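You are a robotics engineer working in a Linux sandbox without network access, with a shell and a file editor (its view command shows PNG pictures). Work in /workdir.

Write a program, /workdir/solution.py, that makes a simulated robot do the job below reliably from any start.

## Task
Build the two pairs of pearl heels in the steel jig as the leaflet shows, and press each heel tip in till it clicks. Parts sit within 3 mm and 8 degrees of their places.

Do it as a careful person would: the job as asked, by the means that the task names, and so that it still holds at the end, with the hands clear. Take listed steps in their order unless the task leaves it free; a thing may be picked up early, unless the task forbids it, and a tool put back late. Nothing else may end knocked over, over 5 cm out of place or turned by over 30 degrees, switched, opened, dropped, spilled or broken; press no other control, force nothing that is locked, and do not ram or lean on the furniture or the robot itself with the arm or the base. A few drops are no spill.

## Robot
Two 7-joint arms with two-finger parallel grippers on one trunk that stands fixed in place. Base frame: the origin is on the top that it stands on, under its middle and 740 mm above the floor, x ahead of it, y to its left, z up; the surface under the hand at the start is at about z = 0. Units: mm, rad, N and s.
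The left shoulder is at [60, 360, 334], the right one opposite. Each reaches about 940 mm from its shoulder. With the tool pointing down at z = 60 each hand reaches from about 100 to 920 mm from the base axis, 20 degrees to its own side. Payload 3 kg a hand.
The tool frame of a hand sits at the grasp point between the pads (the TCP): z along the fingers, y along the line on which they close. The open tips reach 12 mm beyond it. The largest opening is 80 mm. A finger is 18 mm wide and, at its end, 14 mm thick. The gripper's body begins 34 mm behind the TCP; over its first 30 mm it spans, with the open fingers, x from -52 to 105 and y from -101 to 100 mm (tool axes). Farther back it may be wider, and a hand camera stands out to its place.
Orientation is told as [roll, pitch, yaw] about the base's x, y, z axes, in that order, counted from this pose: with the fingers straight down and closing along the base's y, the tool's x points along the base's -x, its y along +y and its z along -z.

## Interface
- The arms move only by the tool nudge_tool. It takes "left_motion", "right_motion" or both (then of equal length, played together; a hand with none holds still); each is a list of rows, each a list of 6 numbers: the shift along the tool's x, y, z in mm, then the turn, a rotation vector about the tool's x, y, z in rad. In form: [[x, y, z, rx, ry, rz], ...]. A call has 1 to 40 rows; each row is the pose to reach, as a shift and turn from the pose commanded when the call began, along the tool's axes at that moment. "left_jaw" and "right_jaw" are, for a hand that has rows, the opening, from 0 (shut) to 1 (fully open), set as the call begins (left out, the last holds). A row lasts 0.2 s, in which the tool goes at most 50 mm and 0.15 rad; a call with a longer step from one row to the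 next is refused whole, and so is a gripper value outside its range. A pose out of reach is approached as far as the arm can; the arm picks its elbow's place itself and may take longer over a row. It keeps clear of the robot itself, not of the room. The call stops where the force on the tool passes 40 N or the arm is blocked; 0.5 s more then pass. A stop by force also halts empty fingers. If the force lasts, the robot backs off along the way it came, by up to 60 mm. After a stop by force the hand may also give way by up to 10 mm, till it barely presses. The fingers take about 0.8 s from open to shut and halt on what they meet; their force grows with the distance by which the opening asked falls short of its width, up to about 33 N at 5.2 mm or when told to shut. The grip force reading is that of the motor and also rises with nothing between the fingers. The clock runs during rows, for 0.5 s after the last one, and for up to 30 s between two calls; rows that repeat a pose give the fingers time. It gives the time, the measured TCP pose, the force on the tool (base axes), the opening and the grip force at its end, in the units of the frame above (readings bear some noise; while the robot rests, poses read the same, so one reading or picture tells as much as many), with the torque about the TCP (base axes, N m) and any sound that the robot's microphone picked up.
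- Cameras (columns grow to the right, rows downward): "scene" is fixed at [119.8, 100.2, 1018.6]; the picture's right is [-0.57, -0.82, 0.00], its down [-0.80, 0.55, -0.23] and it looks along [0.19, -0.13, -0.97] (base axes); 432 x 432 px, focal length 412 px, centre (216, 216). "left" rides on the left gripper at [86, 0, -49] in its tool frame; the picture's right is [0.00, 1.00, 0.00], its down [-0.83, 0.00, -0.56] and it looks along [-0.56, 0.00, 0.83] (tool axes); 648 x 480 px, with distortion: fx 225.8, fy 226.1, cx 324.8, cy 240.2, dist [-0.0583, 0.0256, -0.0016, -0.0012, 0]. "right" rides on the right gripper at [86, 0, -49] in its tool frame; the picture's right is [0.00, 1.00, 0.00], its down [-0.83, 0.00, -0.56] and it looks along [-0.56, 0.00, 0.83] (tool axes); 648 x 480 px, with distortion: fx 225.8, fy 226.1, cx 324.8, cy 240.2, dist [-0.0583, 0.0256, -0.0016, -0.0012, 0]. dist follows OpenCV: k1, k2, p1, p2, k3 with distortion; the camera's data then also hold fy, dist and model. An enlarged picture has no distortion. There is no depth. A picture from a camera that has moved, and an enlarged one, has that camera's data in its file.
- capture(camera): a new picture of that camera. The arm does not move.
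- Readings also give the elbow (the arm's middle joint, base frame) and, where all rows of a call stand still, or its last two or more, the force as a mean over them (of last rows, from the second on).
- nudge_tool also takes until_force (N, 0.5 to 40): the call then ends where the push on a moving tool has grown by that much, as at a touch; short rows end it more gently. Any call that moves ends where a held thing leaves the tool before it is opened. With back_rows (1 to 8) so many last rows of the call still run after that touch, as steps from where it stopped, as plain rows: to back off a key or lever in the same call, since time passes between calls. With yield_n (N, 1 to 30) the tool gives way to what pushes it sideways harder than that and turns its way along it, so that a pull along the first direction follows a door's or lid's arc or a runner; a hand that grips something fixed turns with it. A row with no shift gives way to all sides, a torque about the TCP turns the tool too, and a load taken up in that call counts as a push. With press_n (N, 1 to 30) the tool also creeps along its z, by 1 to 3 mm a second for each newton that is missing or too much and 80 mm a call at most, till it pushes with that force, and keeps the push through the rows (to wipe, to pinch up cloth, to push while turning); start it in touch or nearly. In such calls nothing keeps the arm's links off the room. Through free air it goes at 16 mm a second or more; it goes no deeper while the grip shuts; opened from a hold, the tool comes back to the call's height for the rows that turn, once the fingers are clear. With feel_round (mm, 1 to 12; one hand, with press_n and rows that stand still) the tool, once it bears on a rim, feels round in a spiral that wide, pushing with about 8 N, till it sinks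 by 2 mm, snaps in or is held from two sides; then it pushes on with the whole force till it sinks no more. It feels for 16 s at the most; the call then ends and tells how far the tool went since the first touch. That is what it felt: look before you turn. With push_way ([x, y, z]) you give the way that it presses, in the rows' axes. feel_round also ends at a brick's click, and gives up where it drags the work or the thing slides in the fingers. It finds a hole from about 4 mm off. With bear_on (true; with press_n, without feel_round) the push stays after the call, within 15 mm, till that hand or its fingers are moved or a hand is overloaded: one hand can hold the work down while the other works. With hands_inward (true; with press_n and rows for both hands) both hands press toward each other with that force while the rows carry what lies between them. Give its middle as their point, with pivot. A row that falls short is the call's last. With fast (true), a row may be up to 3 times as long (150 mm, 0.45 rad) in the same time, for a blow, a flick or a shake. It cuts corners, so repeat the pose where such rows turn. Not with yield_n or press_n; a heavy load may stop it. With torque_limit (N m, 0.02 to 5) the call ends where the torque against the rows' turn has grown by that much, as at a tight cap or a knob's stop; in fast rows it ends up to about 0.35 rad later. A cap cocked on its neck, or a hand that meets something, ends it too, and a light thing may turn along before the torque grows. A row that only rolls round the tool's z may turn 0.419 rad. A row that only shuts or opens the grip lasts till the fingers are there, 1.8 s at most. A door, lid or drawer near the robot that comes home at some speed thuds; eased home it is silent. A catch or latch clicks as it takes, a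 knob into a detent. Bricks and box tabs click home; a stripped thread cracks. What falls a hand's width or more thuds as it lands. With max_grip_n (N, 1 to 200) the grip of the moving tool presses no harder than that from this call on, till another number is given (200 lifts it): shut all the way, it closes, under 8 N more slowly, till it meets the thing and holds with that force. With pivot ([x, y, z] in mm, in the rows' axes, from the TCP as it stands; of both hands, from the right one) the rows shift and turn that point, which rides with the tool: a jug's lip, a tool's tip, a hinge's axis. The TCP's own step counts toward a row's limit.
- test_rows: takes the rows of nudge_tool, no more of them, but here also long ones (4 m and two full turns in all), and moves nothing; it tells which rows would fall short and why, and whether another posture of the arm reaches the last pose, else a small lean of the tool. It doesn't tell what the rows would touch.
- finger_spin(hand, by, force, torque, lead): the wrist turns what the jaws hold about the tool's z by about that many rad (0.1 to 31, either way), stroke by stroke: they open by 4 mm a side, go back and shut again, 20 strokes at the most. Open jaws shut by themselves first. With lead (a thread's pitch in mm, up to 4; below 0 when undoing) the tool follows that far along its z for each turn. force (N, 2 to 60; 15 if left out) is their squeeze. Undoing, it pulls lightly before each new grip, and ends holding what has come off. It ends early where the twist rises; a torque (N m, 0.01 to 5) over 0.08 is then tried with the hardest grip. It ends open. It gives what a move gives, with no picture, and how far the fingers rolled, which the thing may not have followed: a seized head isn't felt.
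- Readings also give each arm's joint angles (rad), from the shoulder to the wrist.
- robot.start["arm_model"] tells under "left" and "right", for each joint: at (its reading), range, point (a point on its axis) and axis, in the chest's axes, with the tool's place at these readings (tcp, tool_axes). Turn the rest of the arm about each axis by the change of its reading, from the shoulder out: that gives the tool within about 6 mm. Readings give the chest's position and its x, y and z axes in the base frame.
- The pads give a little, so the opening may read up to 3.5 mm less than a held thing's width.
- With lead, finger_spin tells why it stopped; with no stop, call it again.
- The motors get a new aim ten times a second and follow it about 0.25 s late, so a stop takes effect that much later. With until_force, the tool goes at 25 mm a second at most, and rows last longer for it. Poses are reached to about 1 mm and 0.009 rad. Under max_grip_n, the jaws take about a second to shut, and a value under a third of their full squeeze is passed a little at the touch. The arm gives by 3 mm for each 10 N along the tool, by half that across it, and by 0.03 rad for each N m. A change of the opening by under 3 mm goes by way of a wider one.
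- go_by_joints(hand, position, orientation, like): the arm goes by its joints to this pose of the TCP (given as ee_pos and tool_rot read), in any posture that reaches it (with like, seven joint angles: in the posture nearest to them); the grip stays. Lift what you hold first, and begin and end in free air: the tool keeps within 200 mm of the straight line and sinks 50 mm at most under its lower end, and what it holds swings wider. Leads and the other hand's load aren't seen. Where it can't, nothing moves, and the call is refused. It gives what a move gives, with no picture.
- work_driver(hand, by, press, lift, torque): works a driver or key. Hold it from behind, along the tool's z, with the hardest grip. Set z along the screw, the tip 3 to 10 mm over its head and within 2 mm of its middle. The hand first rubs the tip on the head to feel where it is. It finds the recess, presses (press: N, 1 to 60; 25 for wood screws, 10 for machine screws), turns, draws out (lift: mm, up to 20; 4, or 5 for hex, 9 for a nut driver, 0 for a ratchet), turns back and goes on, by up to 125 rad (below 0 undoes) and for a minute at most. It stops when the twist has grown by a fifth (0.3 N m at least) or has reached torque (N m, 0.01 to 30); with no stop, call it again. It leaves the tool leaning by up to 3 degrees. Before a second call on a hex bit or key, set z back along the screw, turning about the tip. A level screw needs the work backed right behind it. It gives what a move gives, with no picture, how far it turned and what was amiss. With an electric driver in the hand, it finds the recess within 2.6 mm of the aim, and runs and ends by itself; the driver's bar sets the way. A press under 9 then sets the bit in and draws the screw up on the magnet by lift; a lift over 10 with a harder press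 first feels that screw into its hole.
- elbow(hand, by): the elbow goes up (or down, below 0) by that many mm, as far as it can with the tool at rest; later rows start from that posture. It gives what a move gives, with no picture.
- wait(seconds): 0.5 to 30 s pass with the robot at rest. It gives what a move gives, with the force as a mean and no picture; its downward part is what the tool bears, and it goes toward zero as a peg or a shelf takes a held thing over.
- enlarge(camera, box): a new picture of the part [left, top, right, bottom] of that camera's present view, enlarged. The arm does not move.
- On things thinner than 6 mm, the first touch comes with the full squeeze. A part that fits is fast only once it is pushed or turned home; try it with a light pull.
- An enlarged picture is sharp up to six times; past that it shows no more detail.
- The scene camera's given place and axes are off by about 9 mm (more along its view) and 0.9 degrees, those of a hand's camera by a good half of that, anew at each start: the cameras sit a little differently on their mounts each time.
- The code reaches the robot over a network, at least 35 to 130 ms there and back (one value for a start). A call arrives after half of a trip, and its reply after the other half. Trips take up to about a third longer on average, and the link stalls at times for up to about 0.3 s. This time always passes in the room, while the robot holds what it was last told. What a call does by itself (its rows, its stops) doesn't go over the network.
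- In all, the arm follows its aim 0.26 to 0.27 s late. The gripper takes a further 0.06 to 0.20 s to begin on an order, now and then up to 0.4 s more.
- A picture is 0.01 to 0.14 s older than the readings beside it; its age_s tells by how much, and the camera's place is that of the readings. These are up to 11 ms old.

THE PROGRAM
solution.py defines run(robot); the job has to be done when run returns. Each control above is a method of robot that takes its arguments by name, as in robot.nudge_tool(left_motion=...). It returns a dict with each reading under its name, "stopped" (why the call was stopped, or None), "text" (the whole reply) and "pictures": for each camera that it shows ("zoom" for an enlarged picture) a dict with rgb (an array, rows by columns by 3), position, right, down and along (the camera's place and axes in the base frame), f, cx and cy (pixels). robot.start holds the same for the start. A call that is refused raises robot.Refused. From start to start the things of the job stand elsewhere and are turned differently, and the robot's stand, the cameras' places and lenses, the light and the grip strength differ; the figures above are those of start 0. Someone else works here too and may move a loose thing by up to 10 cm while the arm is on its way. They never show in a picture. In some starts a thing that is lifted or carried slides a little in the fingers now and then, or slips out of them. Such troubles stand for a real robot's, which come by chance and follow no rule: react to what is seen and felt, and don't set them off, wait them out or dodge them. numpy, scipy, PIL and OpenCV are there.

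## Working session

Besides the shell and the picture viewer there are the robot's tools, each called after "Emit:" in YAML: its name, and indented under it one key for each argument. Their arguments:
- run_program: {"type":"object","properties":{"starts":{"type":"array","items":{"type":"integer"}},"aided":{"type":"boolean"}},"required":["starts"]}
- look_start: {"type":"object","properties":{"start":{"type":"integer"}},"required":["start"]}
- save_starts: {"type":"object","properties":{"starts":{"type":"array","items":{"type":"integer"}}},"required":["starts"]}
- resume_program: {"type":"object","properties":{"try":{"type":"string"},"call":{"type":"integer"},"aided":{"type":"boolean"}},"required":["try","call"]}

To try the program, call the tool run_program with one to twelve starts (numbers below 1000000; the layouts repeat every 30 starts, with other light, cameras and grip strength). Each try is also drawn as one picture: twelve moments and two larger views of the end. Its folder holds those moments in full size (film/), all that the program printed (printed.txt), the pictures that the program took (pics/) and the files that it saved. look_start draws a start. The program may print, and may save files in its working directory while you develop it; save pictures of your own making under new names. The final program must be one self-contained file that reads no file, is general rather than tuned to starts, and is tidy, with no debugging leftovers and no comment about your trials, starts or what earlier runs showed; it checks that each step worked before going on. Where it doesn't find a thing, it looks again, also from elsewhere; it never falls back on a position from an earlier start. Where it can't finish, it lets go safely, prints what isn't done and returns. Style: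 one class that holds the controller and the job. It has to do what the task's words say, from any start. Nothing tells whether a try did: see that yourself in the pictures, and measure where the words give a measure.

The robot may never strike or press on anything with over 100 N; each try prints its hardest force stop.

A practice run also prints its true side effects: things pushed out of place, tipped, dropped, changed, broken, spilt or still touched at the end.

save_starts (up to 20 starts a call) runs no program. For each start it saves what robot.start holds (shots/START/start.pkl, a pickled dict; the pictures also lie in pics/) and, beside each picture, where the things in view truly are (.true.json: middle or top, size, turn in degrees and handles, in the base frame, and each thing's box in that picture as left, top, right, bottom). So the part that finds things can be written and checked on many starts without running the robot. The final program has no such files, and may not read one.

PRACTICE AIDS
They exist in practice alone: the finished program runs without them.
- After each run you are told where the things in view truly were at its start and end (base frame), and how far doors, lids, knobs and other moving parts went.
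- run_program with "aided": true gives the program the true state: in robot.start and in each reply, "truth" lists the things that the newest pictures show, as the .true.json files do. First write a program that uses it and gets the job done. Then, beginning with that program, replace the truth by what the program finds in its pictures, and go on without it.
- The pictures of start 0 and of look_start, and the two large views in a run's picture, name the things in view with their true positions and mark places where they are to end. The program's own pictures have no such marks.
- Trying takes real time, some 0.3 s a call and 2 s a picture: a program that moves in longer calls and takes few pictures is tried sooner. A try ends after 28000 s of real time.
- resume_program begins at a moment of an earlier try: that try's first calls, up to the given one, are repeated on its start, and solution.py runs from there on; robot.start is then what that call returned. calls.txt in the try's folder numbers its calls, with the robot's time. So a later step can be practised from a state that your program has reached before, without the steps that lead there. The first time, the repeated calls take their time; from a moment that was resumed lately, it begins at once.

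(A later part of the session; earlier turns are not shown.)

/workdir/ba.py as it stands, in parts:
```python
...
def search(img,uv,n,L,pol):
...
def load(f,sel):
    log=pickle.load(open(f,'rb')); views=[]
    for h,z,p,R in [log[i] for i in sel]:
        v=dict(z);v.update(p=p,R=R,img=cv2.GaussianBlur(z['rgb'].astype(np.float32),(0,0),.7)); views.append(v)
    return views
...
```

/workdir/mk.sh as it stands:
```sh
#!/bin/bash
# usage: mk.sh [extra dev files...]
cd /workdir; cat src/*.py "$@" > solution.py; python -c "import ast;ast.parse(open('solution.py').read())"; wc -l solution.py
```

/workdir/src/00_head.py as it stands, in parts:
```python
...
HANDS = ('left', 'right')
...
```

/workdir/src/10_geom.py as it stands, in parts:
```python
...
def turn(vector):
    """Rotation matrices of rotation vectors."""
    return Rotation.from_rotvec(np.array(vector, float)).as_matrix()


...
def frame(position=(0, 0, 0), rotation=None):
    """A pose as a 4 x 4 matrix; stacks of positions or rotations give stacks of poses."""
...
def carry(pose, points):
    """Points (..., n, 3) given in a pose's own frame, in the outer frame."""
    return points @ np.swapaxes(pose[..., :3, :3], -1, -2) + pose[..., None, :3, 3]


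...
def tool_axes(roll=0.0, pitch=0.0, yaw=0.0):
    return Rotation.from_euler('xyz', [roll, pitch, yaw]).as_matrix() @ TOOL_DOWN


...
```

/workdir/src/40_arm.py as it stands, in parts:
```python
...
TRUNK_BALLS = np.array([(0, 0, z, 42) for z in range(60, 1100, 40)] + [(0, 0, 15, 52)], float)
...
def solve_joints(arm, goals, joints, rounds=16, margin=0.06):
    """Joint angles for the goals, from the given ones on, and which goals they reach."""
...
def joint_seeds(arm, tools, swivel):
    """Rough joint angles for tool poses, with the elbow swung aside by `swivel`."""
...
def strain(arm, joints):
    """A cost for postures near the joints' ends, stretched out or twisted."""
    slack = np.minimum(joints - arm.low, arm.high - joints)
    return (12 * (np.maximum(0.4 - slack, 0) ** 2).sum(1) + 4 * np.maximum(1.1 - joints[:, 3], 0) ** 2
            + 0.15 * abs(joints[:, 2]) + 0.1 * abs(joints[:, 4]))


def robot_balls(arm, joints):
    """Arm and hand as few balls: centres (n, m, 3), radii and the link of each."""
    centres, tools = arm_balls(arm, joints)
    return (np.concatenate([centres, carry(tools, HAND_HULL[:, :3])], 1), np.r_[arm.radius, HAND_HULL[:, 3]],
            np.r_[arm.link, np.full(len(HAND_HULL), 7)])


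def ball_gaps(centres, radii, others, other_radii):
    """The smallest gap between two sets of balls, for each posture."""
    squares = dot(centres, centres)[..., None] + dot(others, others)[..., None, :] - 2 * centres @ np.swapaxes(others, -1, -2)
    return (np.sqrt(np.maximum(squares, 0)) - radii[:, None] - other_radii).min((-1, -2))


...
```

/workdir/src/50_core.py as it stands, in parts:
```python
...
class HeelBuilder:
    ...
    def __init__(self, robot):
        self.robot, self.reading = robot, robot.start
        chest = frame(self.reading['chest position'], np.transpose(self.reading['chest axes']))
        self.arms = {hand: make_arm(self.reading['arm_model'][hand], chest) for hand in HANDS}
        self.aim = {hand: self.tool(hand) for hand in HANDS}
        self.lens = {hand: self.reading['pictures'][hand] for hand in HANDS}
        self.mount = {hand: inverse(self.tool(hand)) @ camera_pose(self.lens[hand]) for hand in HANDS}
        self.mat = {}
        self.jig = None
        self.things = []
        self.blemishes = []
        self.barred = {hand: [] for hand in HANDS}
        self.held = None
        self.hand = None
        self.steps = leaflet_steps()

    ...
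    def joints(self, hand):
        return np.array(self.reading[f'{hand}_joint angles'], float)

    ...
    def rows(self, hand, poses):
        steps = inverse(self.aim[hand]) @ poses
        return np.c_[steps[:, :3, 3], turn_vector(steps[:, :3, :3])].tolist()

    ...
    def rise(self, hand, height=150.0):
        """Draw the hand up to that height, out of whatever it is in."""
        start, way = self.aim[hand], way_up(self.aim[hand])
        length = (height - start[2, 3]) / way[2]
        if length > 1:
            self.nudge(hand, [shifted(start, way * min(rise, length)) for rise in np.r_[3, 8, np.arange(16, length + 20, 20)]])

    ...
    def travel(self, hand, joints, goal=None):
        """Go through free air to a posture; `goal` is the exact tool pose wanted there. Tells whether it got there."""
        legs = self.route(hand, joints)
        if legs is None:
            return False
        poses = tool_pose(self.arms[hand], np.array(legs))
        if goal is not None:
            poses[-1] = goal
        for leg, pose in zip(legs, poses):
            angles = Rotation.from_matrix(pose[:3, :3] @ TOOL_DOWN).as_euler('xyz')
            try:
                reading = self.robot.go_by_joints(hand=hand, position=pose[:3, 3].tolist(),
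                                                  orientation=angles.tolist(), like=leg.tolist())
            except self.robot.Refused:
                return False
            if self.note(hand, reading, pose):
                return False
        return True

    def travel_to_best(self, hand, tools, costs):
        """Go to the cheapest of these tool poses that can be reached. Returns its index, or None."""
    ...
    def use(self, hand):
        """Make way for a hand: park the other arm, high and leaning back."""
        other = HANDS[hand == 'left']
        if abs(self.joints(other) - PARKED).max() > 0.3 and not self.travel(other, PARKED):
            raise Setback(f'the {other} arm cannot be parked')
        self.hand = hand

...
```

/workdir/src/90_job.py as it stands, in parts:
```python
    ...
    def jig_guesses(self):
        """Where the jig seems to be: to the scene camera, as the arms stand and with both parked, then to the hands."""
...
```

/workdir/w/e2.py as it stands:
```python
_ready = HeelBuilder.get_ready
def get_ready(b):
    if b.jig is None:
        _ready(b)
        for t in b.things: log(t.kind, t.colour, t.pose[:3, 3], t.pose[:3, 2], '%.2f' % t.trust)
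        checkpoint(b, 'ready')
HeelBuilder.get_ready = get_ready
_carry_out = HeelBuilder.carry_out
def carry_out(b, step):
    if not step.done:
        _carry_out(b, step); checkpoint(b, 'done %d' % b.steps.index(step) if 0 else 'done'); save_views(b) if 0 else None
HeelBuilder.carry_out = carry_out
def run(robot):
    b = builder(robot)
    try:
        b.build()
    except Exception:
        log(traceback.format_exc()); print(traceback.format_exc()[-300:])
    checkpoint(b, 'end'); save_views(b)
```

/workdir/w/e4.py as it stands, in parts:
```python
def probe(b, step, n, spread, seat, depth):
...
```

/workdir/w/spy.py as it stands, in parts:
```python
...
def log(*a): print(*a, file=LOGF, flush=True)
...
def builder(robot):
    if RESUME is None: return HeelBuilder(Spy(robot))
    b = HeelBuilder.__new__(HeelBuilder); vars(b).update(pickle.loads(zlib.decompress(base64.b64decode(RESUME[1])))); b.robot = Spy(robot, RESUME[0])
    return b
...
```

Emit:
run_program:
  starts: [3,4,5,6,11,12,15,16]

```text
start 3: the program ran to its end; ended at 1134 s after 733 calls; force stops 0; side effects: none; picture: runs/019_start3/film.png
truly, at the start (base frame, mm): keeper plate middle [466.0, -296.0, 25.0], turned -90.0 degrees; pink heel block middle [290.0, 91.0, 39.0], turned 128.0 degrees; gold crystal ring middle [246.0, -660.0, 13.0], turned 47.0 degrees; white pearl middle [421.0, 17.0, 22.0], turned 104.0 degrees; pink heel block middle [287.0, -483.0, 39.0], turned -52.0 degrees; gold crystal ring middle [193.0, 5.0, 13.0], turned 159.0 degrees; white pearl middle [367.0, -486.0, 22.0], turned 109.0 degrees; silver heel block middle [45.0, -553.0, 30.0], turned -107.0 degrees; silver crystal ring middle [376.0, -78.0, 13.0], turned -56.0 degrees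; grey pearl middle [363.0, -686.0, 22.0], turned -176.0 degrees; silver heel block middle [408.0, 117.0, 39.0], turned -135.0 degrees; silver crystal ring middle [184.0, -323.0, 13.0], turned 165.0 degrees; heel tip middle [358.0, -24.0, 21.0], turned 85.0 degrees; heel tip middle [455.0, -111.0, 21.0], turned -126.0 degrees; heel tip middle [446.0, -481.0, 21.0], turned -111.0 degrees; heel tip middle [193.0, -514.0, 21.0], turned 106.0 degrees
truly, at the end (base frame, mm): keeper plate middle [351.0, -295.0, 38.0], turned -90.0 degrees; pink heel block middle [354.0, -209.0, 49.0], turned -90.0 degrees; gold crystal ring middle [351.0, -266.0, 49.0], turned 122.0 degrees; white pearl middle [352.0, -209.0, 66.0], turned 89.0 degrees; pink heel block middle [354.0, -267.0, 49.0], turned -88.0 degrees; gold crystal ring middle [352.0, -209.0, 49.0], turned 161.0 degrees; white pearl middle [351.0, -267.0, 66.0], turned 142.0 degrees; silver heel block middle [353.0, -383.0, 49.0], turned -90.0 degrees; silver crystal ring middle [352.0, -325.0, 75.0], turned -71.0 degrees; grey pearl middle [352.0, -325.0, 58.0], turned -105.0 degrees; silver heel block middle [354.0, -325.0, 49.0], turned -85.0 degrees; silver crystal ring middle [184.0, -323.0, 13.0], turned 165.0 degrees; grey pearl middle [351.0, -383.0, 58.0], turned -121.0 degrees; heel tip middle [358.0, -24.0, 21.0], turned 85.0 degrees; heel tip middle [455.0, -111.0, 21.0], turned -126.0 degrees; heel tip middle [446.0, -481.0, 21.0], turned -111.0 degrees
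Setback: the block does not go in.
Setback: the block does not go in.
Setback: the fingers missed.
Setback: the white pearl is no longer there.
Setback: the left hand does not get there that way.
Setback: the silver ring is not as it seemed.
Setback: the left hand does not get there that way.
Setback: the left hand does not get there that way.
Setback: the left hand does not get there that way.
Setback: the left hand does not get there that way.
Setback: the left hand does not get there that way.
Setback: the left hand does not get there that way.
Setback: the left hand does not get there that way.
Setback: the left hand does not get there that way.
Setback: the left hand does not get there that way.
Setback: the left hand does not get there that way.
Stopped: the silver ring could not be put in.
Not done: silver ring, black tip, black tip, black tip, black tip.

start 4: the program ran to its end; ended at 950 s after 590 calls; force stops 0; side effects: none; picture: runs/019_start4/film.png
truly, at the start (base frame, mm): keeper plate middle [466.0, 104.0, 25.0], turned -90.0 degrees; pink heel block middle [189.0, 345.0, 39.0], turned -115.0 degrees; gold crystal ring middle [261.0, -145.0, 13.0], turned -113.0 degrees; white pearl middle [484.0, 365.0, 22.0], turned 120.0 degrees; pink heel block middle [146.0, -113.0, 30.0], turned -7.0 degrees; gold crystal ring middle [174.0, 264.0, 10.0], turned -104.0 degrees; white pearl middle [319.0, -66.0, 22.0], turned -102.0 degrees; silver heel block middle [434.0, -110.0, 39.0], turned 67.0 degrees; grey pearl middle [491.0, -195.0, 22.0], turned -159.0 degrees; silver heel block middle [364.0, 485.0, 39.0], turned 149.0 degrees; silver crystal ring middle [257.0, -215.0, 13.0], turned 0.0 degrees; grey pearl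 middle [292.0, 462.0, 22.0], turned -139.0 degrees; heel tip middle [208.0, 225.0, 21.0], turned 61.0 degrees; heel tip middle [238.0, 442.0, 21.0], turned -131.0 degrees; heel tip middle [151.0, 102.0, 12.0], turned -160.0 degrees; heel tip middle [208.0, -185.0, 21.0], turned -53.0 degrees
truly, at the end (base frame, mm): keeper plate middle [351.0, 104.0, 38.0], turned 90.0 degrees; pink heel block middle [353.0, 133.0, 49.0], turned -90.0 degrees; gold crystal ring middle [351.0, 191.0, 49.0], turned -55.0 degrees; white pearl middle [484.0, 365.0, 22.0], turned 120.0 degrees; pink heel block middle [354.0, 191.0, 49.0], turned -92.0 degrees; gold crystal ring middle [173.0, 264.0, 9.0], turned -104.0 degrees; white pearl middle [319.0, -66.0, 22.0], turned -102.0 degrees; silver heel block middle [354.0, 75.0, 49.0], turned -90.0 degrees; grey pearl middle [491.0, -195.0, 22.0], turned -159.0 degrees; silver heel block middle [353.0, 17.0, 49.0], turned -90.0 degrees; silver crystal ring middle [257.0, -215.0, 13.0], turned 0.0 degrees; grey pearl middle [292.0, 462.0, 22.0], turned -139.0 degrees; heel tip middle [352.0, 346.0, 21.0], turned 4.0 degrees; heel tip middle [238.0, 442.0, 21.0], turned -131.0 degrees; heel tip middle [151.0, 102.0, 12.0], turned -160.0 degrees; heel tip middle [208.0, -185.0, 21.0], turned -53.0 degrees
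Setback: the block does not go in.
Setback: the block does not go in.
Setback: the fingers missed.
Setback: the silver block is no longer there.
Setback: the keeper has slipped.
Setback: the right hand does not get there that way.
Setback: the right hand does not get there that way.
Setback: the right hand does not get there that way.
Setback: the right hand does not get there that way.
Setback: the right hand does not get there that way.
Setback: the right hand does not get there that way.
Setback: the right hand does not get there that way.
Setback: the right hand does not get there that way.
Setback: the right hand does not get there that way.
Setback: the right hand does not get there that way.
Setback: the right hand does not get there that way.
Stopped: the gold ring could not be put in.
Not done: gold ring, grey pearl, grey pearl, white pearl, white pearl, silver ring, silver ring, black tip, black tip, black tip, black tip.

start 5: the program ran to its end; ended at 1397 s after 884 calls; force stops 0; side effects: none; picture: runs/019_start5/film.png
truly, at the start (base frame, mm): keeper plate middle [466.0, 4.0, 25.0], turned -90.0 degrees; pink heel block middle [442.0, 270.0, 39.0], turned -135.0 degrees; gold crystal ring middle [465.0, -317.0, 13.0], turned -159.0 degrees; white pearl middle [156.0, -29.0, 13.0], turned 118.0 degrees; pink heel block middle [254.0, -359.0, 39.0], turned 59.0 degrees; gold crystal ring middle [512.0, 248.0, 13.0], turned 48.0 degrees; white pearl middle [100.0, 38.0, 15.0], turned -58.0 degrees; silver heel block middle [161.0, -210.0, 35.0], turned 24.0 degrees; silver crystal ring middle [186.0, 217.0, 13.0], turned -87.0 degrees; grey pearl middle [461.0, -229.0, 22.0], turned 150.0 degrees; silver heel block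 middle [192.0, 263.0, 39.0], turned -12.0 degrees; silver crystal ring middle [335.0, -236.0, 13.0], turned -143.0 degrees; grey pearl middle [220.0, 366.0, 22.0], turned 159.0 degrees; heel tip middle [192.0, -118.0, 21.0], turned -68.0 degrees; heel tip middle [170.0, 156.0, 12.0], turned 60.0 degrees; heel tip middle [246.0, -141.0, 21.0], turned 0.0 degrees
truly, at the end (base frame, mm): keeper plate middle [351.0, 4.0, 38.0], turned -90.0 degrees; pink heel block middle [353.0, 91.0, 49.0], turned -90.0 degrees; gold crystal ring middle [351.0, 91.0, 49.0], turned -115.0 degrees; white pearl middle [351.0, 91.0, 66.0], turned 146.0 degrees; pink heel block middle [353.0, 33.0, 49.0], turned -90.0 degrees; gold crystal ring middle [351.0, 33.0, 49.0], turned 43.0 degrees; white pearl middle [351.0, 33.0, 66.0], turned 32.0 degrees; silver heel block middle [353.0, -25.0, 49.0], turned -85.0 degrees; silver crystal ring middle [351.0, -26.0, 75.0], turned -132.0 degrees; grey pearl middle [351.0, -26.0, 58.0], turned -178.0 degrees; silver heel block middle [354.0, -83.0, 49.0], turned -91.0 degrees; silver crystal ring middle [352.0, -82.0, 75.0], turned -131.0 degrees; grey pearl middle [352.0, -83.0, 58.0], turned 172.0 degrees; heel tip middle [351.0, 33.0, 80.0], turned -6.0 degrees; heel tip middle [351.0, -25.0, 80.0], turned 74.0 degrees; heel tip middle [351.0, 91.0, 80.0], turned 21.0 degrees
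Setback: the block does not go in.
Setback: the right hand does not get there that way.
Setback: the left hand does not get there that way.
Setback: the left hand does not get there that way.
Setback: the black tip is no longer there.
Both pairs of heels are built, and all four tips are pressed home.

start 6: the program ran to its end; ended at 1218 s after 733 calls; force stops 0; side effects: none; picture: runs/019_start6/film.png
truly, at the start (base frame, mm): keeper plate middle [466.0, -296.0, 25.0], turned -90.0 degrees; pink heel block middle [499.0, -2.0, 39.0], turned 75.0 degrees; gold crystal ring middle [346.0, -656.0, 13.0], turned 116.0 degrees; white pearl middle [320.0, -20.0, 22.0], turned -8.0 degrees; pink heel block middle [205.0, -422.0, 39.0], turned 57.0 degrees; gold crystal ring middle [190.0, -121.0, 13.0], turned -147.0 degrees; white pearl middle [192.0, -199.0, 22.0], turned 164.0 degrees; silver heel block middle [476.0, -596.0, 39.0], turned -51.0 degrees; silver crystal ring middle [312.0, 27.0, 13.0], turned 8.0 degrees; grey pearl middle [182.0, -285.0, 22.0], turned 8.0 degrees; silver heel block middle [460.0, 88.0, 39.0], turned 120.0 degrees; grey pearl middle [196.0, 66.0, 22.0], turned 61.0 degrees; heel tip middle [242.0, -52.0, 21.0], turned -2.0 degrees; heel tip middle [241.0, -520.0, 21.0], turned -28.0 degrees; heel tip middle [233.0, -15.0, 21.0], turned -143.0 degrees; heel tip middle [389.0, -628.0, 21.0], turned -167.0 degrees
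truly, at the end (base frame, mm): keeper plate middle [351.0, -295.0, 38.0], turned -90.0 degrees; pink heel block middle [353.0, -209.0, 49.0], turned -91.0 degrees; gold crystal ring middle [351.0, -267.0, 49.0], turned 116.0 degrees; white pearl middle [351.0, -209.0, 66.0], turned -23.0 degrees; pink heel block middle [353.0, -267.0, 49.0], turned -90.0 degrees; gold crystal ring middle [351.0, -209.0, 49.0], turned -133.0 degrees; white pearl middle [351.0, -267.0, 66.0], turned -178.0 degrees; silver heel block middle [353.0, -382.0, 49.0], turned -91.0 degrees; silver crystal ring middle [351.0, -325.0, 75.0], turned -6.0 degrees; grey pearl middle [351.0, -382.0, 58.0], turned -9.0 degrees; silver heel block middle [353.0, -325.0, 49.0], turned -91.0 degrees; silver crystal ring middle [81.0, -496.0, 4.0], turned 108.0 degrees; grey pearl middle [351.0, -325.0, 58.0], turned 42.0 degrees; heel tip middle [242.0, -52.0, 21.0], turned -2.0 degrees; heel tip middle [241.0, -520.0, 21.0], turned -28.0 degrees; heel tip middle [233.0, -15.0, 21.0], turned -143.0 degrees
Setback: the left hand does not get there that way.
Setback: the left hand does not get there that way.
Setback: the left hand does not get there that way.
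Setback: the left hand does not get there that way.
Setback: the right hand does not get there that way.
Setback: the right hand does not get there that way.
Setback: the block does not go in.
Setback: the block does not go in.
Setback: the left hand does not get there that way.
Setback: the left hand does not get there that way.
Setback: there is no way to take the silver ring.
Setback: there is no way to take the silver ring.
Setback: there is no way to take the silver ring.
Setback: there is no way to take the silver ring.
Setback: there is no way to take the silver ring.
Setback: there is no way to take the silver ring.
Setback: there is no way to take the silver ring.
Setback: there is no way to take the silver ring.
Setback: there is no way to take the silver ring.
Setback: there is no way to take the silver ring.
Setback: there is no way to take the silver ring.
Stopped: the silver ring could not be put in.
Not done: silver ring, black tip, black tip, black tip, black tip.

start 11: the program ran to its end; ended at 1339 s after 863 calls; force stops 0; side effects: none; picture: runs/019_start11/film.png
truly, at the start (base frame, mm): keeper plate middle [466.0, -396.0, 25.0], turned -90.0 degrees; pink heel block middle [457.0, -190.0, 39.0], turned 53.0 degrees; gold crystal ring middle [191.0, -424.0, 13.0], turned -4.0 degrees; white pearl middle [317.0, -8.0, 22.0], turned 89.0 degrees; pink heel block middle [327.0, -595.0, 39.0], turned 144.0 degrees; gold crystal ring middle [173.0, -60.0, 9.0], turned 144.0 degrees; white pearl middle [242.0, -516.0, 22.0], turned -157.0 degrees; silver heel block middle [243.0, -721.0, 39.0], turned 171.0 degrees; silver crystal ring middle [244.0, -45.0, 13.0], turned -109.0 degrees; grey pearl middle [400.0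, -765.0, 22.0], turned -145.0 degrees; silver heel block middle [85.0, -186.0, 30.0], turned 22.0 degrees; silver crystal ring middle [310.0, -725.0, 13.0], turned -42.0 degrees; grey pearl middle [187.0, -287.0, 22.0], turned -30.0 degrees; heel tip middle [226.0, -211.0, 21.0], turned 31.0 degrees; heel tip middle [266.0, -219.0, 21.0], turned -21.0 degrees; heel tip middle [160.0, -607.0, 12.0], turned 45.0 degrees
truly, at the end (base frame, mm): keeper plate middle [351.0, -396.0, 38.0], turned 90.0 degrees; pink heel block middle [353.0, -309.0, 49.0], turned -89.0 degrees; gold crystal ring middle [351.0, -367.0, 49.0], turned 39.0 degrees; white pearl middle [351.0, -309.0, 66.0], turned 75.0 degrees; pink heel block middle [353.0, -367.0, 49.0], turned -89.0 degrees; gold crystal ring middle [351.0, -309.0, 49.0], turned -150.0 degrees; white pearl middle [351.0, -367.0, 66.0], turned -65.0 degrees; silver heel block middle [353.0, -425.0, 49.0], turned -90.0 degrees; silver crystal ring middle [351.0, -483.0, 75.0], turned 175.0 degrees; grey pearl middle [351.0, -425.0, 58.0], turned 161.0 degrees; silver heel block middle [354.0, -483.0, 49.0], turned -89.0 degrees; silver crystal ring middle [351.0, -425.0, 75.0], turned -11.0 degrees; grey pearl middle [351.0, -483.0, 58.0], turned -58.0 degrees; heel tip middle [351.0, -367.0, 80.0], turned 46.0 degrees; heel tip middle [351.0, -309.0, 80.0], turned -25.0 degrees; heel tip middle [351.0, -425.0, 80.0], turned 91.0 degrees
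Setback: the fingers missed.
Setback: the pink block is no longer there.
Setback: the block has slipped.
Setback: the left hand does not get there that way.
Setback: the left hand does not get there that way.
Setback: the left hand does not get there that way.
Setback: the left hand does not get there that way.
Both pairs of heels are built, and all four tips are pressed home.

start 12: the program ran to its end; ended at 912 s after 543 calls; force stops 0; side effects: none; picture: runs/019_start12/film.png
truly, at the start (base frame, mm): keeper plate middle [466.0, -96.0, 25.0], turned -90.0 degrees; pink heel block middle [389.0, 322.0, 39.0], turned 50.0 degrees; gold crystal ring middle [192.0, -309.0, 13.0], turned 58.0 degrees; pink heel block middle [286.0, -475.0, 39.0], turned 155.0 degrees; gold crystal ring middle [351.0, 143.0, 13.0], turned -117.0 degrees; white pearl middle [153.0, -167.0, 13.0], turned -168.0 degrees; silver heel block middle [158.0, -242.0, 34.0], turned 107.0 degrees; silver crystal ring middle [186.0, -12.0, 13.0], turned 116.0 degrees; grey pearl middle [448.0, -457.0, 22.0], turned -49.0 degrees; silver heel block middle [317.0, 225.0, 39.0], turned -137.0 degrees; silver crystal ring middle [253.0, -261.0, 13.0], turned -88.0 degrees; heel tip middle [270.0, -60.0, 18.0], turned 91.0 degrees; heel tip middle [234.0, 96.0, 21.0], turned -145.0 degrees; heel tip middle [346.0, -306.0, 21.0], turned 160.0 degrees; heel tip middle [467.0, -349.0, 21.0], turned -20.0 degrees; heel leaflet middle [625.0, -111.0, 133.0], turned -89.0 degrees
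truly, at the end (base frame, mm): keeper plate middle [351.0, -96.0, 38.0], turned -90.0 degrees; pink heel block middle [353.0, -9.0, 49.0], turned -89.0 degrees; gold crystal ring middle [192.0, -309.0, 13.0], turned 58.0 degrees; white pearl middle [133.0, 72.0, 13.0], turned -134.0 degrees; pink heel block middle [353.0, -67.0, 49.0], turned -89.0 degrees; gold crystal ring middle [351.0, -9.0, 49.0], turned -117.0 degrees; white pearl middle [153.0, -167.0, 13.0], turned -168.0 degrees; silver heel block middle [354.0, -182.0, 49.0], turned -90.0 degrees; silver crystal ring middle [186.0, -12.0, 13.0], turned 116.0 degrees; grey pearl middle [448.0, -457.0, 22.0], turned -49.0 degrees; silver heel block middle [354.0, -125.0, 49.0], turned -87.0 degrees; silver crystal ring middle [253.0, -261.0, 13.0], turned -88.0 degrees; grey pearl middle [62.0, 162.0, 13.0], turned 83.0 degrees; heel tip middle [270.0, -60.0, 18.0], turned 91.0 degrees; heel tip middle [234.0, 96.0, 21.0], turned -145.0 degrees; heel tip middle [346.0, -306.0, 21.0], turned 160.0 degrees
Setback: the fingers missed.
Setback: the pink block is no longer there.
Setback: the block has slipped.
Setback: the block does not go in.
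Setback: the block does not go in.
Setback: the block has slipped.
Setback: the left hand does not get there that way.
Setback: the left hand does not get there that way.
Setback: the left hand does not get there that way.
Setback: the left hand does not get there that way.
Setback: the left hand does not get there that way.
Setback: the left hand does not get there that way.
Setback: the left hand does not get there that way.
Setback: the left hand does not get there that way.
Setback: the left hand does not get there that way.
Setback: the left hand does not get there that way.
Setback: the left hand does not get there that way.
Setback: the left hand does not get there that way.
Stopped: the gold ring could not be put in.
Not done: gold ring, grey pearl, grey pearl, white pearl, white pearl, silver ring, silver ring, black tip, black tip, black tip, black tip.

start 15: the program ran to its end; ended at 1311 s after 870 calls; force stops 0; side effects: none; picture: runs/019_start15/film.png
truly, at the start (base frame, mm): keeper plate middle [466.0, 4.0, 25.0], turned -90.0 degrees; pink heel block middle [481.0, 289.0, 39.0], turned 120.0 degrees; gold crystal ring middle [46.0, -216.0, 4.0], turned 23.0 degrees; white pearl middle [267.0, 380.0, 22.0], turned 30.0 degrees; pink heel block middle [314.0, -365.0, 39.0], turned -141.0 degrees; gold crystal ring middle [130.0, 163.0, 4.0], turned -38.0 degrees; white pearl middle [107.0, 43.0, 15.0], turned 46.0 degrees; silver heel block middle [490.0, -249.0, 39.0], turned 175.0 degrees; silver crystal ring middle [187.0, 321.0, 13.0], turned 6.0 degrees; grey pearl middle [207.0, -284.0, 22.0], turned -166.0 degrees; silver heel block middle [436.0, 420.0, 39.0], turned -130.0 degrees; grey pearl middle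 [234.0, 172.0, 22.0], turned 93.0 degrees; heel tip middle [220.0, -172.0, 21.0], turned 59.0 degrees; heel tip middle [177.0, -266.0, 12.0], turned -61.0 degrees; heel tip middle [160.0, -127.0, 12.0], turned -95.0 degrees; heel tip middle [199.0, -15.0, 21.0], turned 87.0 degrees
truly, at the end (base frame, mm): keeper plate middle [351.0, 4.0, 38.0], turned -90.0 degrees; pink heel block middle [353.0, 91.0, 49.0], turned -92.0 degrees; gold crystal ring middle [351.0, 34.0, 49.0], turned -104.0 degrees; white pearl middle [351.0, 34.0, 66.0], turned 89.0 degrees; pink heel block middle [353.0, 33.0, 49.0], turned -92.0 degrees; gold crystal ring middle [351.0, 91.0, 49.0], turned -53.0 degrees; white pearl middle [351.0, 91.0, 66.0], turned 38.0 degrees; silver heel block middle [354.0, -25.0, 49.0], turned -89.0 degrees; silver crystal ring middle [351.0, -83.0, 75.0], turned 51.0 degrees; grey pearl middle [351.0, -83.0, 58.0], turned 163.0 degrees; silver heel block middle [354.0, -83.0, 49.0], turned -90.0 degrees; silver crystal ring middle [351.0, -25.0, 75.0], turned 21.0 degrees; grey pearl middle [351.0, -25.0, 58.0], turned 77.0 degrees; heel tip middle [351.0, 34.0, 80.0], turned 90.0 degrees; heel tip middle [351.0, -83.0, 80.0], turned -139.0 degrees; heel tip middle [351.0, -25.0, 80.0], turned -66.0 degrees
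Setback: the fingers missed.
Setback: the gold ring is no longer there.
Setback: the left hand does not get there that way.
Setback: the left hand does not get there that way.
Setback: the left hand does not get there that way.
Both pairs of heels are built, and all four tips are pressed home.

start 16: the program ran to its end; ended at 498 s after 268 calls; force stops 0; side effects: none; picture: runs/019_start16/film.png
truly, at the start (base frame, mm): keeper plate middle [466.0, -196.0, 25.0], turned -90.0 degrees; pink heel block middle [361.0, 122.0, 39.0], turned 111.0 degrees; gold crystal ring middle [182.0, -322.0, 13.0], turned 176.0 degrees; white pearl middle [460.0, 104.0, 22.0], turned 23.0 degrees; pink heel block middle [168.0, -490.0, 36.0], turned 171.0 degrees; gold crystal ring middle [250.0, 180.0, 13.0], turned 104.0 degrees; white pearl middle [431.0, -385.0, 22.0], turned 152.0 degrees; silver heel block middle [241.0, -507.0, 39.0], turned -19.0 degrees; silver crystal ring middle [405.0, -303.0, 13.0], turned 173.0 degrees; grey pearl middle [329.0, -510.0, 22.0], turned -138.0 degrees; silver heel block middle [409.0, 208.0, 39.0], turned -111.0 degrees; silver crystal ring middle [193.0, -434.0, 13.0], turned 116.0 degrees; grey pearl middle [192.0, 118.0, 22.0], turned -18.0 degrees; heel tip middle [162.0, 76.0, 12.0], turned 49.0 degrees; heel tip middle [232.0, -37.0, 21.0], turned -109.0 degrees; heel tip middle [240.0, 78.0, 21.0], turned -13.0 degrees
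truly, at the end (base frame, mm): keeper plate middle [466.0, -196.0, 25.0], turned -90.0 degrees; pink heel block middle [353.0, -108.0, 49.0], turned -90.0 degrees; gold crystal ring middle [182.0, -322.0, 13.0], turned 176.0 degrees; white pearl middle [460.0, 104.0, 22.0], turned 23.0 degrees; pink heel block middle [211.0, -450.0, 21.0], turned -104.0 degrees; gold crystal ring middle [250.0, 180.0, 13.0], turned 104.0 degrees; white pearl middle [431.0, -385.0, 22.0], turned 152.0 degrees; silver heel block middle [241.0, -507.0, 39.0], turned -19.0 degrees; silver crystal ring middle [405.0, -303.0, 13.0], turned 173.0 degrees; grey pearl middle [329.0, -510.0, 22.0], turned -138.0 degrees; silver heel block middle [409.0, 208.0, 39.0], turned -111.0 degrees; silver crystal ring middle [193.0, -434.0, 13.0], turned 116.0 degrees; grey pearl middle [192.0, 118.0, 22.0], turned -18.0 degrees; heel tip middle [162.0, 76.0, 12.0], turned 49.0 degrees; heel tip middle [232.0, -37.0, 21.0], turned -109.0 degrees; heel tip middle [240.0, 78.0, 21.0], turned -13.0 degrees
Setback: the block has slipped.
Setback: the pink block is no longer there.
Setback: the pink block is no longer there.
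Setback: the pink block is no longer there.
Setback: the pink block is no longer there.
Setback: the pink block is no longer there.
Stopped: the pink block could not be put in.
Not done: pink block, silver block, silver block, blue keeper, gold ring, gold ring, grey pearl, grey pearl, white pearl, white pearl, silver ring, silver ring, black tip, black tip, black tip, black tip.
```

```bash
cd /workdir; for s in 3 4 6 12; do echo == $s; grep -e REFUSED -e 'fall short' runs/019_start$s/log.txt | sed -e 's/it found no way there; nothing moved//; s/go_by_joints//; s/hand would fall short: row 1 (row 1: //; s/the arm would meet the robot.s body/BODY/; s/no clear posture reaches the last pose from here/nopost/; s/it does with the tool turned by//; s/rad about the base axes//; s/position//; s/orientation//' | tr -d "'" | tail -11 | cut -c1-190; done
```

```text
== 3
714  REFUSED  {hand: left, : [184.339, -323.931, 133.65], : [-0.0, -0.262, -2.431], like: [1.199, 0.641, 0.178, 1.725, 0.203, 0.673, -1.248]}
722  REFUSED  {hand: left, : [184.292, -323.804, 133.65], : [-0.0, -0.262, 3.066], like: [1.221, 0.728, 0.146, 1.518, 0.182, 0.99, -1.99]}
723  REFUSED  {hand: left, : [184.339, -323.931, 133.65], : [-0.0, -0.262, -2.431], like: [1.199, 0.641, 0.178, 1.725, 0.203, 0.673, -1.248]}
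724  REFUSED  {hand: left, : [184.292, -323.804, 133.65], : [-0.0, -0.262, 3.066], like: [1.221, 0.728, 0.146, 1.518, 0.182, 0.99, -1.99]}
725  REFUSED  {hand: left, : [184.339, -323.931, 133.65], : [-0.0, -0.262, -2.431], like: [1.199, 0.641, 0.178, 1.725, 0.203, 0.673, -1.248]}
726  REFUSED  {hand: left, : [184.292, -323.804, 133.65], : [-0.0, -0.262, 3.066], like: [1.221, 0.728, 0.146, 1.518, 0.182, 0.99, -1.99]}
727  REFUSED  {hand: left, : [184.339, -323.931, 133.65], : [-0.0, -0.262, -2.431], like: [1.199, 0.641, 0.178, 1.725, 0.203, 0.673, -1.248]}
728  REFUSED  {hand: left, : [184.292, -323.804, 133.65], : [-0.0, -0.262, 3.066], like: [1.221, 0.728, 0.146, 1.518, 0.182, 0.99, -1.99]}
729  REFUSED  {hand: left, : [184.339, -323.931, 133.65], : [-0.0, -0.262, -2.431], like: [1.199, 0.641, 0.178, 1.725, 0.203, 0.673, -1.248]}
730  REFUSED  {hand: left, : [184.292, -323.804, 133.65], : [-0.0, -0.262, 3.066], like: [1.221, 0.728, 0.146, 1.518, 0.182, 0.99, -1.99]}
731  REFUSED  {hand: left, : [184.339, -323.931, 133.65], : [-0.0, -0.262, -2.431], like: [1.199, 0.641, 0.178, 1.725, 0.203, 0.673, -1.248]}
== 4
547 right BODY; short by 56.0 mm and 0.0 rad; nopost;  [0.105, 0.227, 0.07] )
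551 right BODY; short by 61.0 mm and 0.0 rad; nopost;  [0.105, 0.227, 0.07] )
555 right BODY; short by 60.0 mm and 0.0 rad; nopost;  [0.105, 0.227, 0.07] )
559 right BODY; short by 55.0 mm and 0.0 rad; nopost;  [0.105, 0.227, 0.07] )
563 right BODY; short by 53.0 mm and 0.0 rad; nopost;  [0.105, 0.227, 0.07] )
567 right BODY; short by 52.0 mm and 0.0 rad; nopost;  [0.105, 0.227, 0.07] )
571 right BODY; short by 61.0 mm and 0.0 rad; nopost;  [0.105, 0.227, 0.07] )
575 right BODY; short by 58.0 mm and 0.0 rad; nopost;  [0.105, 0.227, 0.07] )
579 right BODY; short by 62.0 mm and 0.0 rad; nopost;  [0.105, 0.227, 0.07] )
583 right BODY; short by 56.0 mm and 0.0 rad; nopost;  [0.105, 0.227, 0.07] )
587 right BODY; short by 63.0 mm and 0.0 rad; nopost;  [0.105, 0.227, 0.07] )
== 6
126 left BODY; short by 50.0 mm and 0.0 rad; nopost)
129 left BODY; short by 22.0 mm and 0.0 rad; nopost)
130  REFUSED  {hand: left, : [206.889, -422.994, 168.336], : [-0.0, 0.0, 2.421], like: [1.217, 1.111, 0.381, 0.782, -0.355, 1.295, -2.369]}
131  REFUSED  {hand: left, : [206.901, -422.982, 168.336], : [-0.0, 0.0, 2.945], like: [1.225, 1.108, 0.362, 0.784, -0.336, 1.293, -1.85]}
151  REFUSED  {hand: right, : [351.53, -267.088, 157.058], : [-0.002, 0.784, 2.8], like: [-0.563, -0.658, 1.069, 2.962, -2.108, 0.025, -0.134]}
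152  REFUSED  {hand: right, : [351.53, -267.088, 157.058], : [-0.002, 0.784, 2.8], like: [-0.563, -0.658, 1.069, 2.962, -2.108, 0.025, -0.134]}
592  REFUSED  {hand: left, : [182.367, -284.53, 134.974], : [-0.0, -0.262, -2.956], like: [1.174, 0.586, 0.177, 1.779, 0.226, 0.813, -1.79]}
593  REFUSED  {hand: left, : [182.045, -284.027, 134.974], : [-0.0, -0.262, -2.17], like: [1.187, 0.521, 0.185, 1.946, 0.205, 0.513, -1.001]}
== 12
521  REFUSED  {hand: left, : [192.028, -308.434, 133.629], : [0.0, -0.262, -2.98], like: [1.183, 0.66, 0.167, 1.651, 0.208, 0.873, -1.801]}
522  REFUSED  {hand: left, : [192.046, -308.343, 133.629], : [0.0, -0.262, 2.779], like: [1.231, 0.722, 0.12, 1.51, 0.155, 1.069, -2.262]}
523  REFUSED  {hand: left, : [192.138, -308.588, 133.629], : [0.0, -0.262, -1.933], like: [1.231, 0.574, 0.14, 1.868, 0.147, 0.49, -0.715]}
525 left BODY; short by 38.0 mm and 0.0 rad; nopost;  [-0.209, 0.087, 0.14] )
528  REFUSED  {hand: left, : [192.231, -308.372, 134.803], : [-0.0, 0.524, 0.947], like: [0.957, 0.602, 0.421, 1.923, 0.503, 0.373, 1.774]}
530  REFUSED  {hand: left, : [192.06, -308.525, 133.629], : [0.0, -0.262, -2.457], like: [1.174, 0.608, 0.186, 1.779, 0.215, 0.662, -1.299]}
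531  REFUSED  {hand: left, : [192.028, -308.434, 133.629], : [0.0, -0.262, -2.98], like: [1.183, 0.66, 0.167, 1.651, 0.208, 0.873, -1.801]}
532  REFUSED  {hand: left, : [192.046, -308.343, 133.629], : [0.0, -0.262, 2.779], like: [1.231, 0.722, 0.12, 1.51, 0.155, 1.069, -2.262]}
534  REFUSED  {hand: left, : [192.138, -308.588, 133.629], : [0.0, -0.262, -1.933], like: [1.231, 0.574, 0.14, 1.868, 0.147, 0.49, -0.715]}
537 left BODY; short by 38.0 mm and 0.0 rad; nopost;  [-0.209, 0.087, 0.14] )
540  REFUSED  {hand: left, : [192.231, -308.372, 134.803], : [-0.0, 0.524, 0.947], like: [0.957, 0.602, 0.421, 1.923, 0.503, 0.373, 1.774]}
```

```bash
cd /workdir && cat > w/e5.py <<'E'

def run(robot):
    b = builder(robot); out = []
    b.jig = next(b.jig_guesses())
    rng = np.random.default_rng(int(b.reading['left_ee_pos'][0] * 10))
    for h in HANDS: b.rise(h, 380)
    for hand in HANDS:
        b.use(hand); sg = 1 if hand == 'left' else -1
        for side, count, home in ((-sg, 520, (330, -sg * 200, 200)), (sg, 230, (420, sg * 360, 200))):
            tools = frame(home, [tool_axes(yaw=y) for y in np.arange(12) * np.pi / 6])
            b.travel_to_best(hand, tools, np.zeros(12))
            for n in range(count):
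                a = rng.uniform(-1.7, 1.7) if side == sg else -side * rng.uniform(-.8, 1.7); r = rng.uniform(105, 185)
                p = np.array([60 + r * np.cos(a), side * 360 + r * np.sin(a), rng.uniform(12, 60) + rng.choice([0, 0, 110])])
                lean, way = rng.uniform(0, 1.1), a + rng.uniform(-1.3, 1.3)
                R = turn(lean * np.array([-np.sin(way), np.cos(way), 0])) @ tool_axes(yaw=rng.uniform(-3.14, 3.14))
                tool = frame(p, R)[None]
                try: text = robot.test_rows(**{f'{hand}_motion': b.rows(hand, tool)})['text']
                except robot.Refused as e: text = 'REFUSED ' + str(e)
                out.append(dict(hand=hand, own=side == sg, tool=tool[0], text=text, start=b.joints(hand), aim=b.aim[hand], other=b.joints(HANDS[hand == 'left'])))
    pickle.dump(dict(out=out, arms=b.arms, jig=b.jig), open('probe.pkl', 'wb'))
E
./mk.sh w/spy.py w/e2.py w/e5.py
```

```text
2101 solution.py
```

Emit:
run_program:
  starts: [0,7]

```text
start 0: the program ran to its end; ended at 207 s after 1509 calls; force stops 0; side effects: none; picture: runs/020_start0/film.png
truly, at the start (base frame, mm): keeper plate middle [466.0, 4.0, 25.0], turned -90.0 degrees; pink heel block middle [182.0, 105.0, 39.0], turned -4.0 degrees; gold crystal ring middle [456.0, -176.0, 13.0], turned -65.0 degrees; white pearl middle [460.0, 362.0, 22.0], turned -112.0 degrees; pink heel block middle [316.0, -363.0, 39.0], turned -67.0 degrees; gold crystal ring middle [233.0, 319.0, 13.0], turned -46.0 degrees; white pearl middle [249.0, 136.0, 22.0], turned -73.0 degrees; silver heel block middle [270.0, -279.0, 43.0], turned -47.0 degrees; silver crystal ring middle [138.0, -12.0, 4.0], turned 174.0 degrees; grey pearl middle [372.0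, -314.0, 22.0], turned 0.0 degrees; silver heel block middle [190.0, 285.0, 39.0], turned -3.0 degrees; silver crystal ring middle [411.0, -43.0, 13.0], turned -114.0 degrees; grey pearl middle [489.0, 272.0, 22.0], turned -122.0 degrees; heel tip middle [336.0, 327.0, 21.0], turned -26.0 degrees; heel tip middle [380.0, 307.0, 21.0], turned 134.0 degrees; heel tip middle [161.0, -210.0, 12.0], turned 9.0 degrees
truly, at the end (base frame, mm): keeper plate middle [466.0, 4.0, 25.0], turned -90.0 degrees; pink heel block middle [182.0, 105.0, 39.0], turned -4.0 degrees; gold crystal ring middle [456.0, -176.0, 13.0], turned -65.0 degrees; white pearl middle [460.0, 362.0, 22.0], turned -112.0 degrees; pink heel block middle [316.0, -363.0, 39.0], turned -67.0 degrees; gold crystal ring middle [233.0, 319.0, 13.0], turned -46.0 degrees; white pearl middle [249.0, 136.0, 22.0], turned -73.0 degrees; silver heel block middle [270.0, -279.0, 43.0], turned -47.0 degrees; silver crystal ring middle [138.0, -12.0, 4.0], turned 174.0 degrees; grey pearl middle [372.0, -314.0, 22.0], turned 0.0 degrees; silver heel block middle [190.0, 285.0, 39.0], turned -3.0 degrees; silver crystal ring middle [411.0, -43.0, 13.0], turned -114.0 degrees; grey pearl middle [489.0, 272.0, 22.0], turned -122.0 degrees; heel tip middle [336.0, 327.0, 21.0], turned -26.0 degrees; heel tip middle [380.0, 307.0, 21.0], turned 134.0 degrees; heel tip middle [161.0, -210.0, 12.0], turned 9.0 degrees

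start 7: the program ran to its end; ended at 115 s after 1509 calls; force stops 0; side effects: none; picture: runs/020_start7/film.png
truly, at the start (base frame, mm): keeper plate middle [466.0, 4.0, 25.0], turned -90.0 degrees; pink heel block middle [246.0, 320.0, 39.0], turned -123.0 degrees; gold crystal ring middle [499.0, -250.0, 13.0], turned -35.0 degrees; white pearl middle [394.0, 209.0, 22.0], turned -178.0 degrees; pink heel block middle [284.0, -310.0, 39.0], turned 101.0 degrees; gold crystal ring middle [174.0, 246.0, 10.0], turned 173.0 degrees; white pearl middle [189.0, -193.0, 22.0], turned 58.0 degrees; silver heel block middle [428.0, -208.0, 39.0], turned -55.0 degrees; silver crystal ring middle [474.0, 238.0, 13.0], turned 78.0 degrees; grey pearl middle [182.0, -289.0, 22.0], turned -18.0 degrees; silver heel block middle [318.0, 336.0, 39.0], turned 150.0 degrees; silver crystal ring middle [414.0, -99.0, 13.0], turned 87.0 degrees; grey pearl middle [305.0, 221.0, 22.0], turned 124.0 degrees; heel tip middle [207.0, 377.0, 21.0], turned -103.0 degrees; heel tip middle [186.0, 197.0, 21.0], turned -113.0 degrees; heel tip middle [143.0, -244.0, 12.0], turned 79.0 degrees
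truly, at the end (base frame, mm): keeper plate middle [466.0, 4.0, 25.0], turned -90.0 degrees; pink heel block middle [246.0, 320.0, 39.0], turned -123.0 degrees; gold crystal ring middle [499.0, -250.0, 13.0], turned -35.0 degrees; white pearl middle [394.0, 209.0, 22.0], turned -178.0 degrees; pink heel block middle [284.0, -310.0, 39.0], turned 101.0 degrees; gold crystal ring middle [174.0, 246.0, 10.0], turned 173.0 degrees; white pearl middle [189.0, -193.0, 22.0], turned 58.0 degrees; silver heel block middle [428.0, -208.0, 39.0], turned -55.0 degrees; silver crystal ring middle [474.0, 238.0, 13.0], turned 78.0 degrees; grey pearl middle [182.0, -289.0, 22.0], turned -18.0 degrees; silver heel block middle [318.0, 336.0, 39.0], turned 150.0 degrees; silver crystal ring middle [414.0, -99.0, 13.0], turned 87.0 degrees; grey pearl middle [305.0, 221.0, 22.0], turned 124.0 degrees; heel tip middle [207.0, 377.0, 21.0], turned -103.0 degrees; heel tip middle [186.0, 197.0, 21.0], turned -113.0 degrees; heel tip middle [143.0, -244.0, 12.0], turned 79.0 degrees
```

```bash
cd /workdir; export OMP_NUM_THREADS=1 OPENBLAS_NUM_THREADS=1; cat > w/b.py <<'E'
from dev import *
import re,collections
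D=[]
for s in (0,7):
    d=pickle.load(open(f'runs/020_start{s}/probe.pkl','rb')); arms=d['arms']; D+=d['out']
for r in D:
    t=r['text']; r['cls']='ok' if 'short' not in t else 'other' if 'another posture' in t else 'no' if 'no clear' in t else '?'
    r['why']=re.search(r'row 1: ([^;]*);',t).group(1)[:25] if 'short' in t else ''
    r['col']=np.array([60,360*np.sign(r['tool'][1,3]),0])
E
cat > w/a.py <<'E'
exec(open('w/b.py').read())
print(collections.Counter((r['own'],r['cls']) for r in D))
print(collections.Counter((r['own'],r['cls'],r['why']) for r in D).most_common(12))
print([r['text'] for r in D if r['cls']=='?'][:3])
import matplotlib; matplotlib.use('Agg')
E
./py w/a.py
```

```text
Counter({(False, 'no'): 1451, (False, 'ok'): 557, (True, 'no'): 547, (True, 'ok'): 222, (True, 'other'): 151, (False, 'other'): 72})
[((False, 'no', 'the arm would meet the ro'), 789), ((False, 'ok', ''), 557), ((True, 'no', 'the arm would meet the ro'), 424), ((False, 'no', 'the arm would meet the ot'), 382), ((False, 'no', 'the arm is stretched'), 239), ((True, 'ok', ''), 222), ((True, 'other', 'the arm would meet the ro'), 83), ((True, 'no', 'joint 4 at its end (1 is '), 68), ((True, 'no', 'joint 2, 4 at its end (1 '), 49), ((True, 'other', 'joint 4 at its end (1 is '), 41), ((False, 'other', 'the arm would meet the ro'), 35), ((False, 'no', 'joint 7 at its end (1 is '), 26)]
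[]Traceback (most recent call last):
  File "/workdir/w/a.py", line 5, in <module>
    import matplotlib; matplotlib.use('Agg')
    ^^^^^^^^^^^^^^^^^
ModuleNotFoundError: No module named 'matplotlib'
```

```bash
cd /workdir && export OMP_NUM_THREADS=1 OPENBLAS_NUM_THREADS=1; cat >> w/b.py <<'E'
def configs(sel):
    """best IK (ignoring the columns) for each record"""
    for h in HANDS:
        R=[r for r in sel if r['hand']==h]; T=np.array([r['tool'] for r in R]); arm=arms[h]
        for r in R: r['J']=[]
        for sw in (0,.8,-.8,1.4,-1.4):
            j,ok=solve_joints(arm,T,joint_seeds(arm,T,sw),30)
            c,rr,l=robot_balls(arm,j); tg=ball_gaps(c[:,l>=2],rr[l>=2],TRUNK_BALLS[:,:3],TRUNK_BALLS[:,3]); st=strain(arm,j)
            for r,jj,o,t,s in zip(R,j,ok,tg,st):
                if o and t>10: r['J'].append((s,t,jj))
        for r in R: r['J'].sort(key=lambda x:x[0])
E
cat > w/a.py <<'E'
exec(open('w/b.py').read())
from scipy.optimize import minimize
C=[r for r in D if not r['own']]; configs(C)
print('unsolved',collections.Counter(r['cls'] for r in C if not r['J']))
C=[r for r in C if r['J'] and r['J'][0][0]<1.5]; y=np.array([r['cls']!='no' for r in C]); print(len(C),y.mean())
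T=np.array([r['tool'] for r in C]); col=np.array([r['col'] for r in C])
def sphere_fit(P0,knots,R0,lam=3e-4):
    n=len(P0)
    def gaps(x):
        P=x[:4*n].reshape(n,4); R=x[4*n:]
        W=carry(T,P[:,:3])-col[:,None]
        d=np.hypot(np.hypot(W[...,0],W[...,1]),np.maximum(W[...,2]-334,0))-np.interp(W[...,2],knots,R)-P[:,3]
        return d
    x0=np.r_[np.ravel(P0),R0].astype(float)
    def loss(x):
        g=-2*np.log(np.exp(-gaps(x)/2).sum(1)); p=.02+.95/(1+np.exp(-np.clip(g/2,-40,40)))
        return -np.where(y,np.log(p),np.log(1-p)).sum()+lam*((x-x0)**2).sum()
    r=minimize(loss,x0,method='L-BFGS-B',options=dict(maxfun=40000,maxiter=300)); g=gaps(r.x)
    print('loss',r.fun,'acc',((g.min(1)>0)==y).mean(),'false ok',((g.min(1)>0)&~y).sum(),'false no',((g.min(1)<=0)&y).sum())
    print(np.c_[r.x[:4*n].reshape(n,4).round(),np.bincount(g.argmin(1)[g.min(1)<5],minlength=n)],r.x[4*n:].round())
sphere_fit([(0,0,0,25),(0,70,-65,45),(0,-70,-65,45),(86,0,-60,35),(0,0,-130,70),(0,0,-207,85),(0,50,-10,20),(0,-50,-10,20)],[0,100,200,270,334],[85]*5)
E
time ./py w/a.py
```

```text
unsolved Counter({'no': 695, 'ok': 119, 'other': 21})
1188 0.39814814814814814
loss 200.83724180009955 acc 0.9377104377104377 false ok 40 false no 34
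[[   4.    1.   -6.   20.    0.]
 [   0.   93.  -66.   34.  138.]
 [  -0.  -95.  -52.   26.  136.]
 [  91.    3.  -41.   15.  131.]
 [   3.    1.  -54.   63.  115.]
 [   6.   -6. -199.  101.   74.]
 [   2.   52.   26.    7.   96.]
 [   2.  -57.   24.   11.   98.]] [ 85. 100.  46.  53.  75.]
real	0m34.965s
user	0m33.812s
sys	0m0.443s
```

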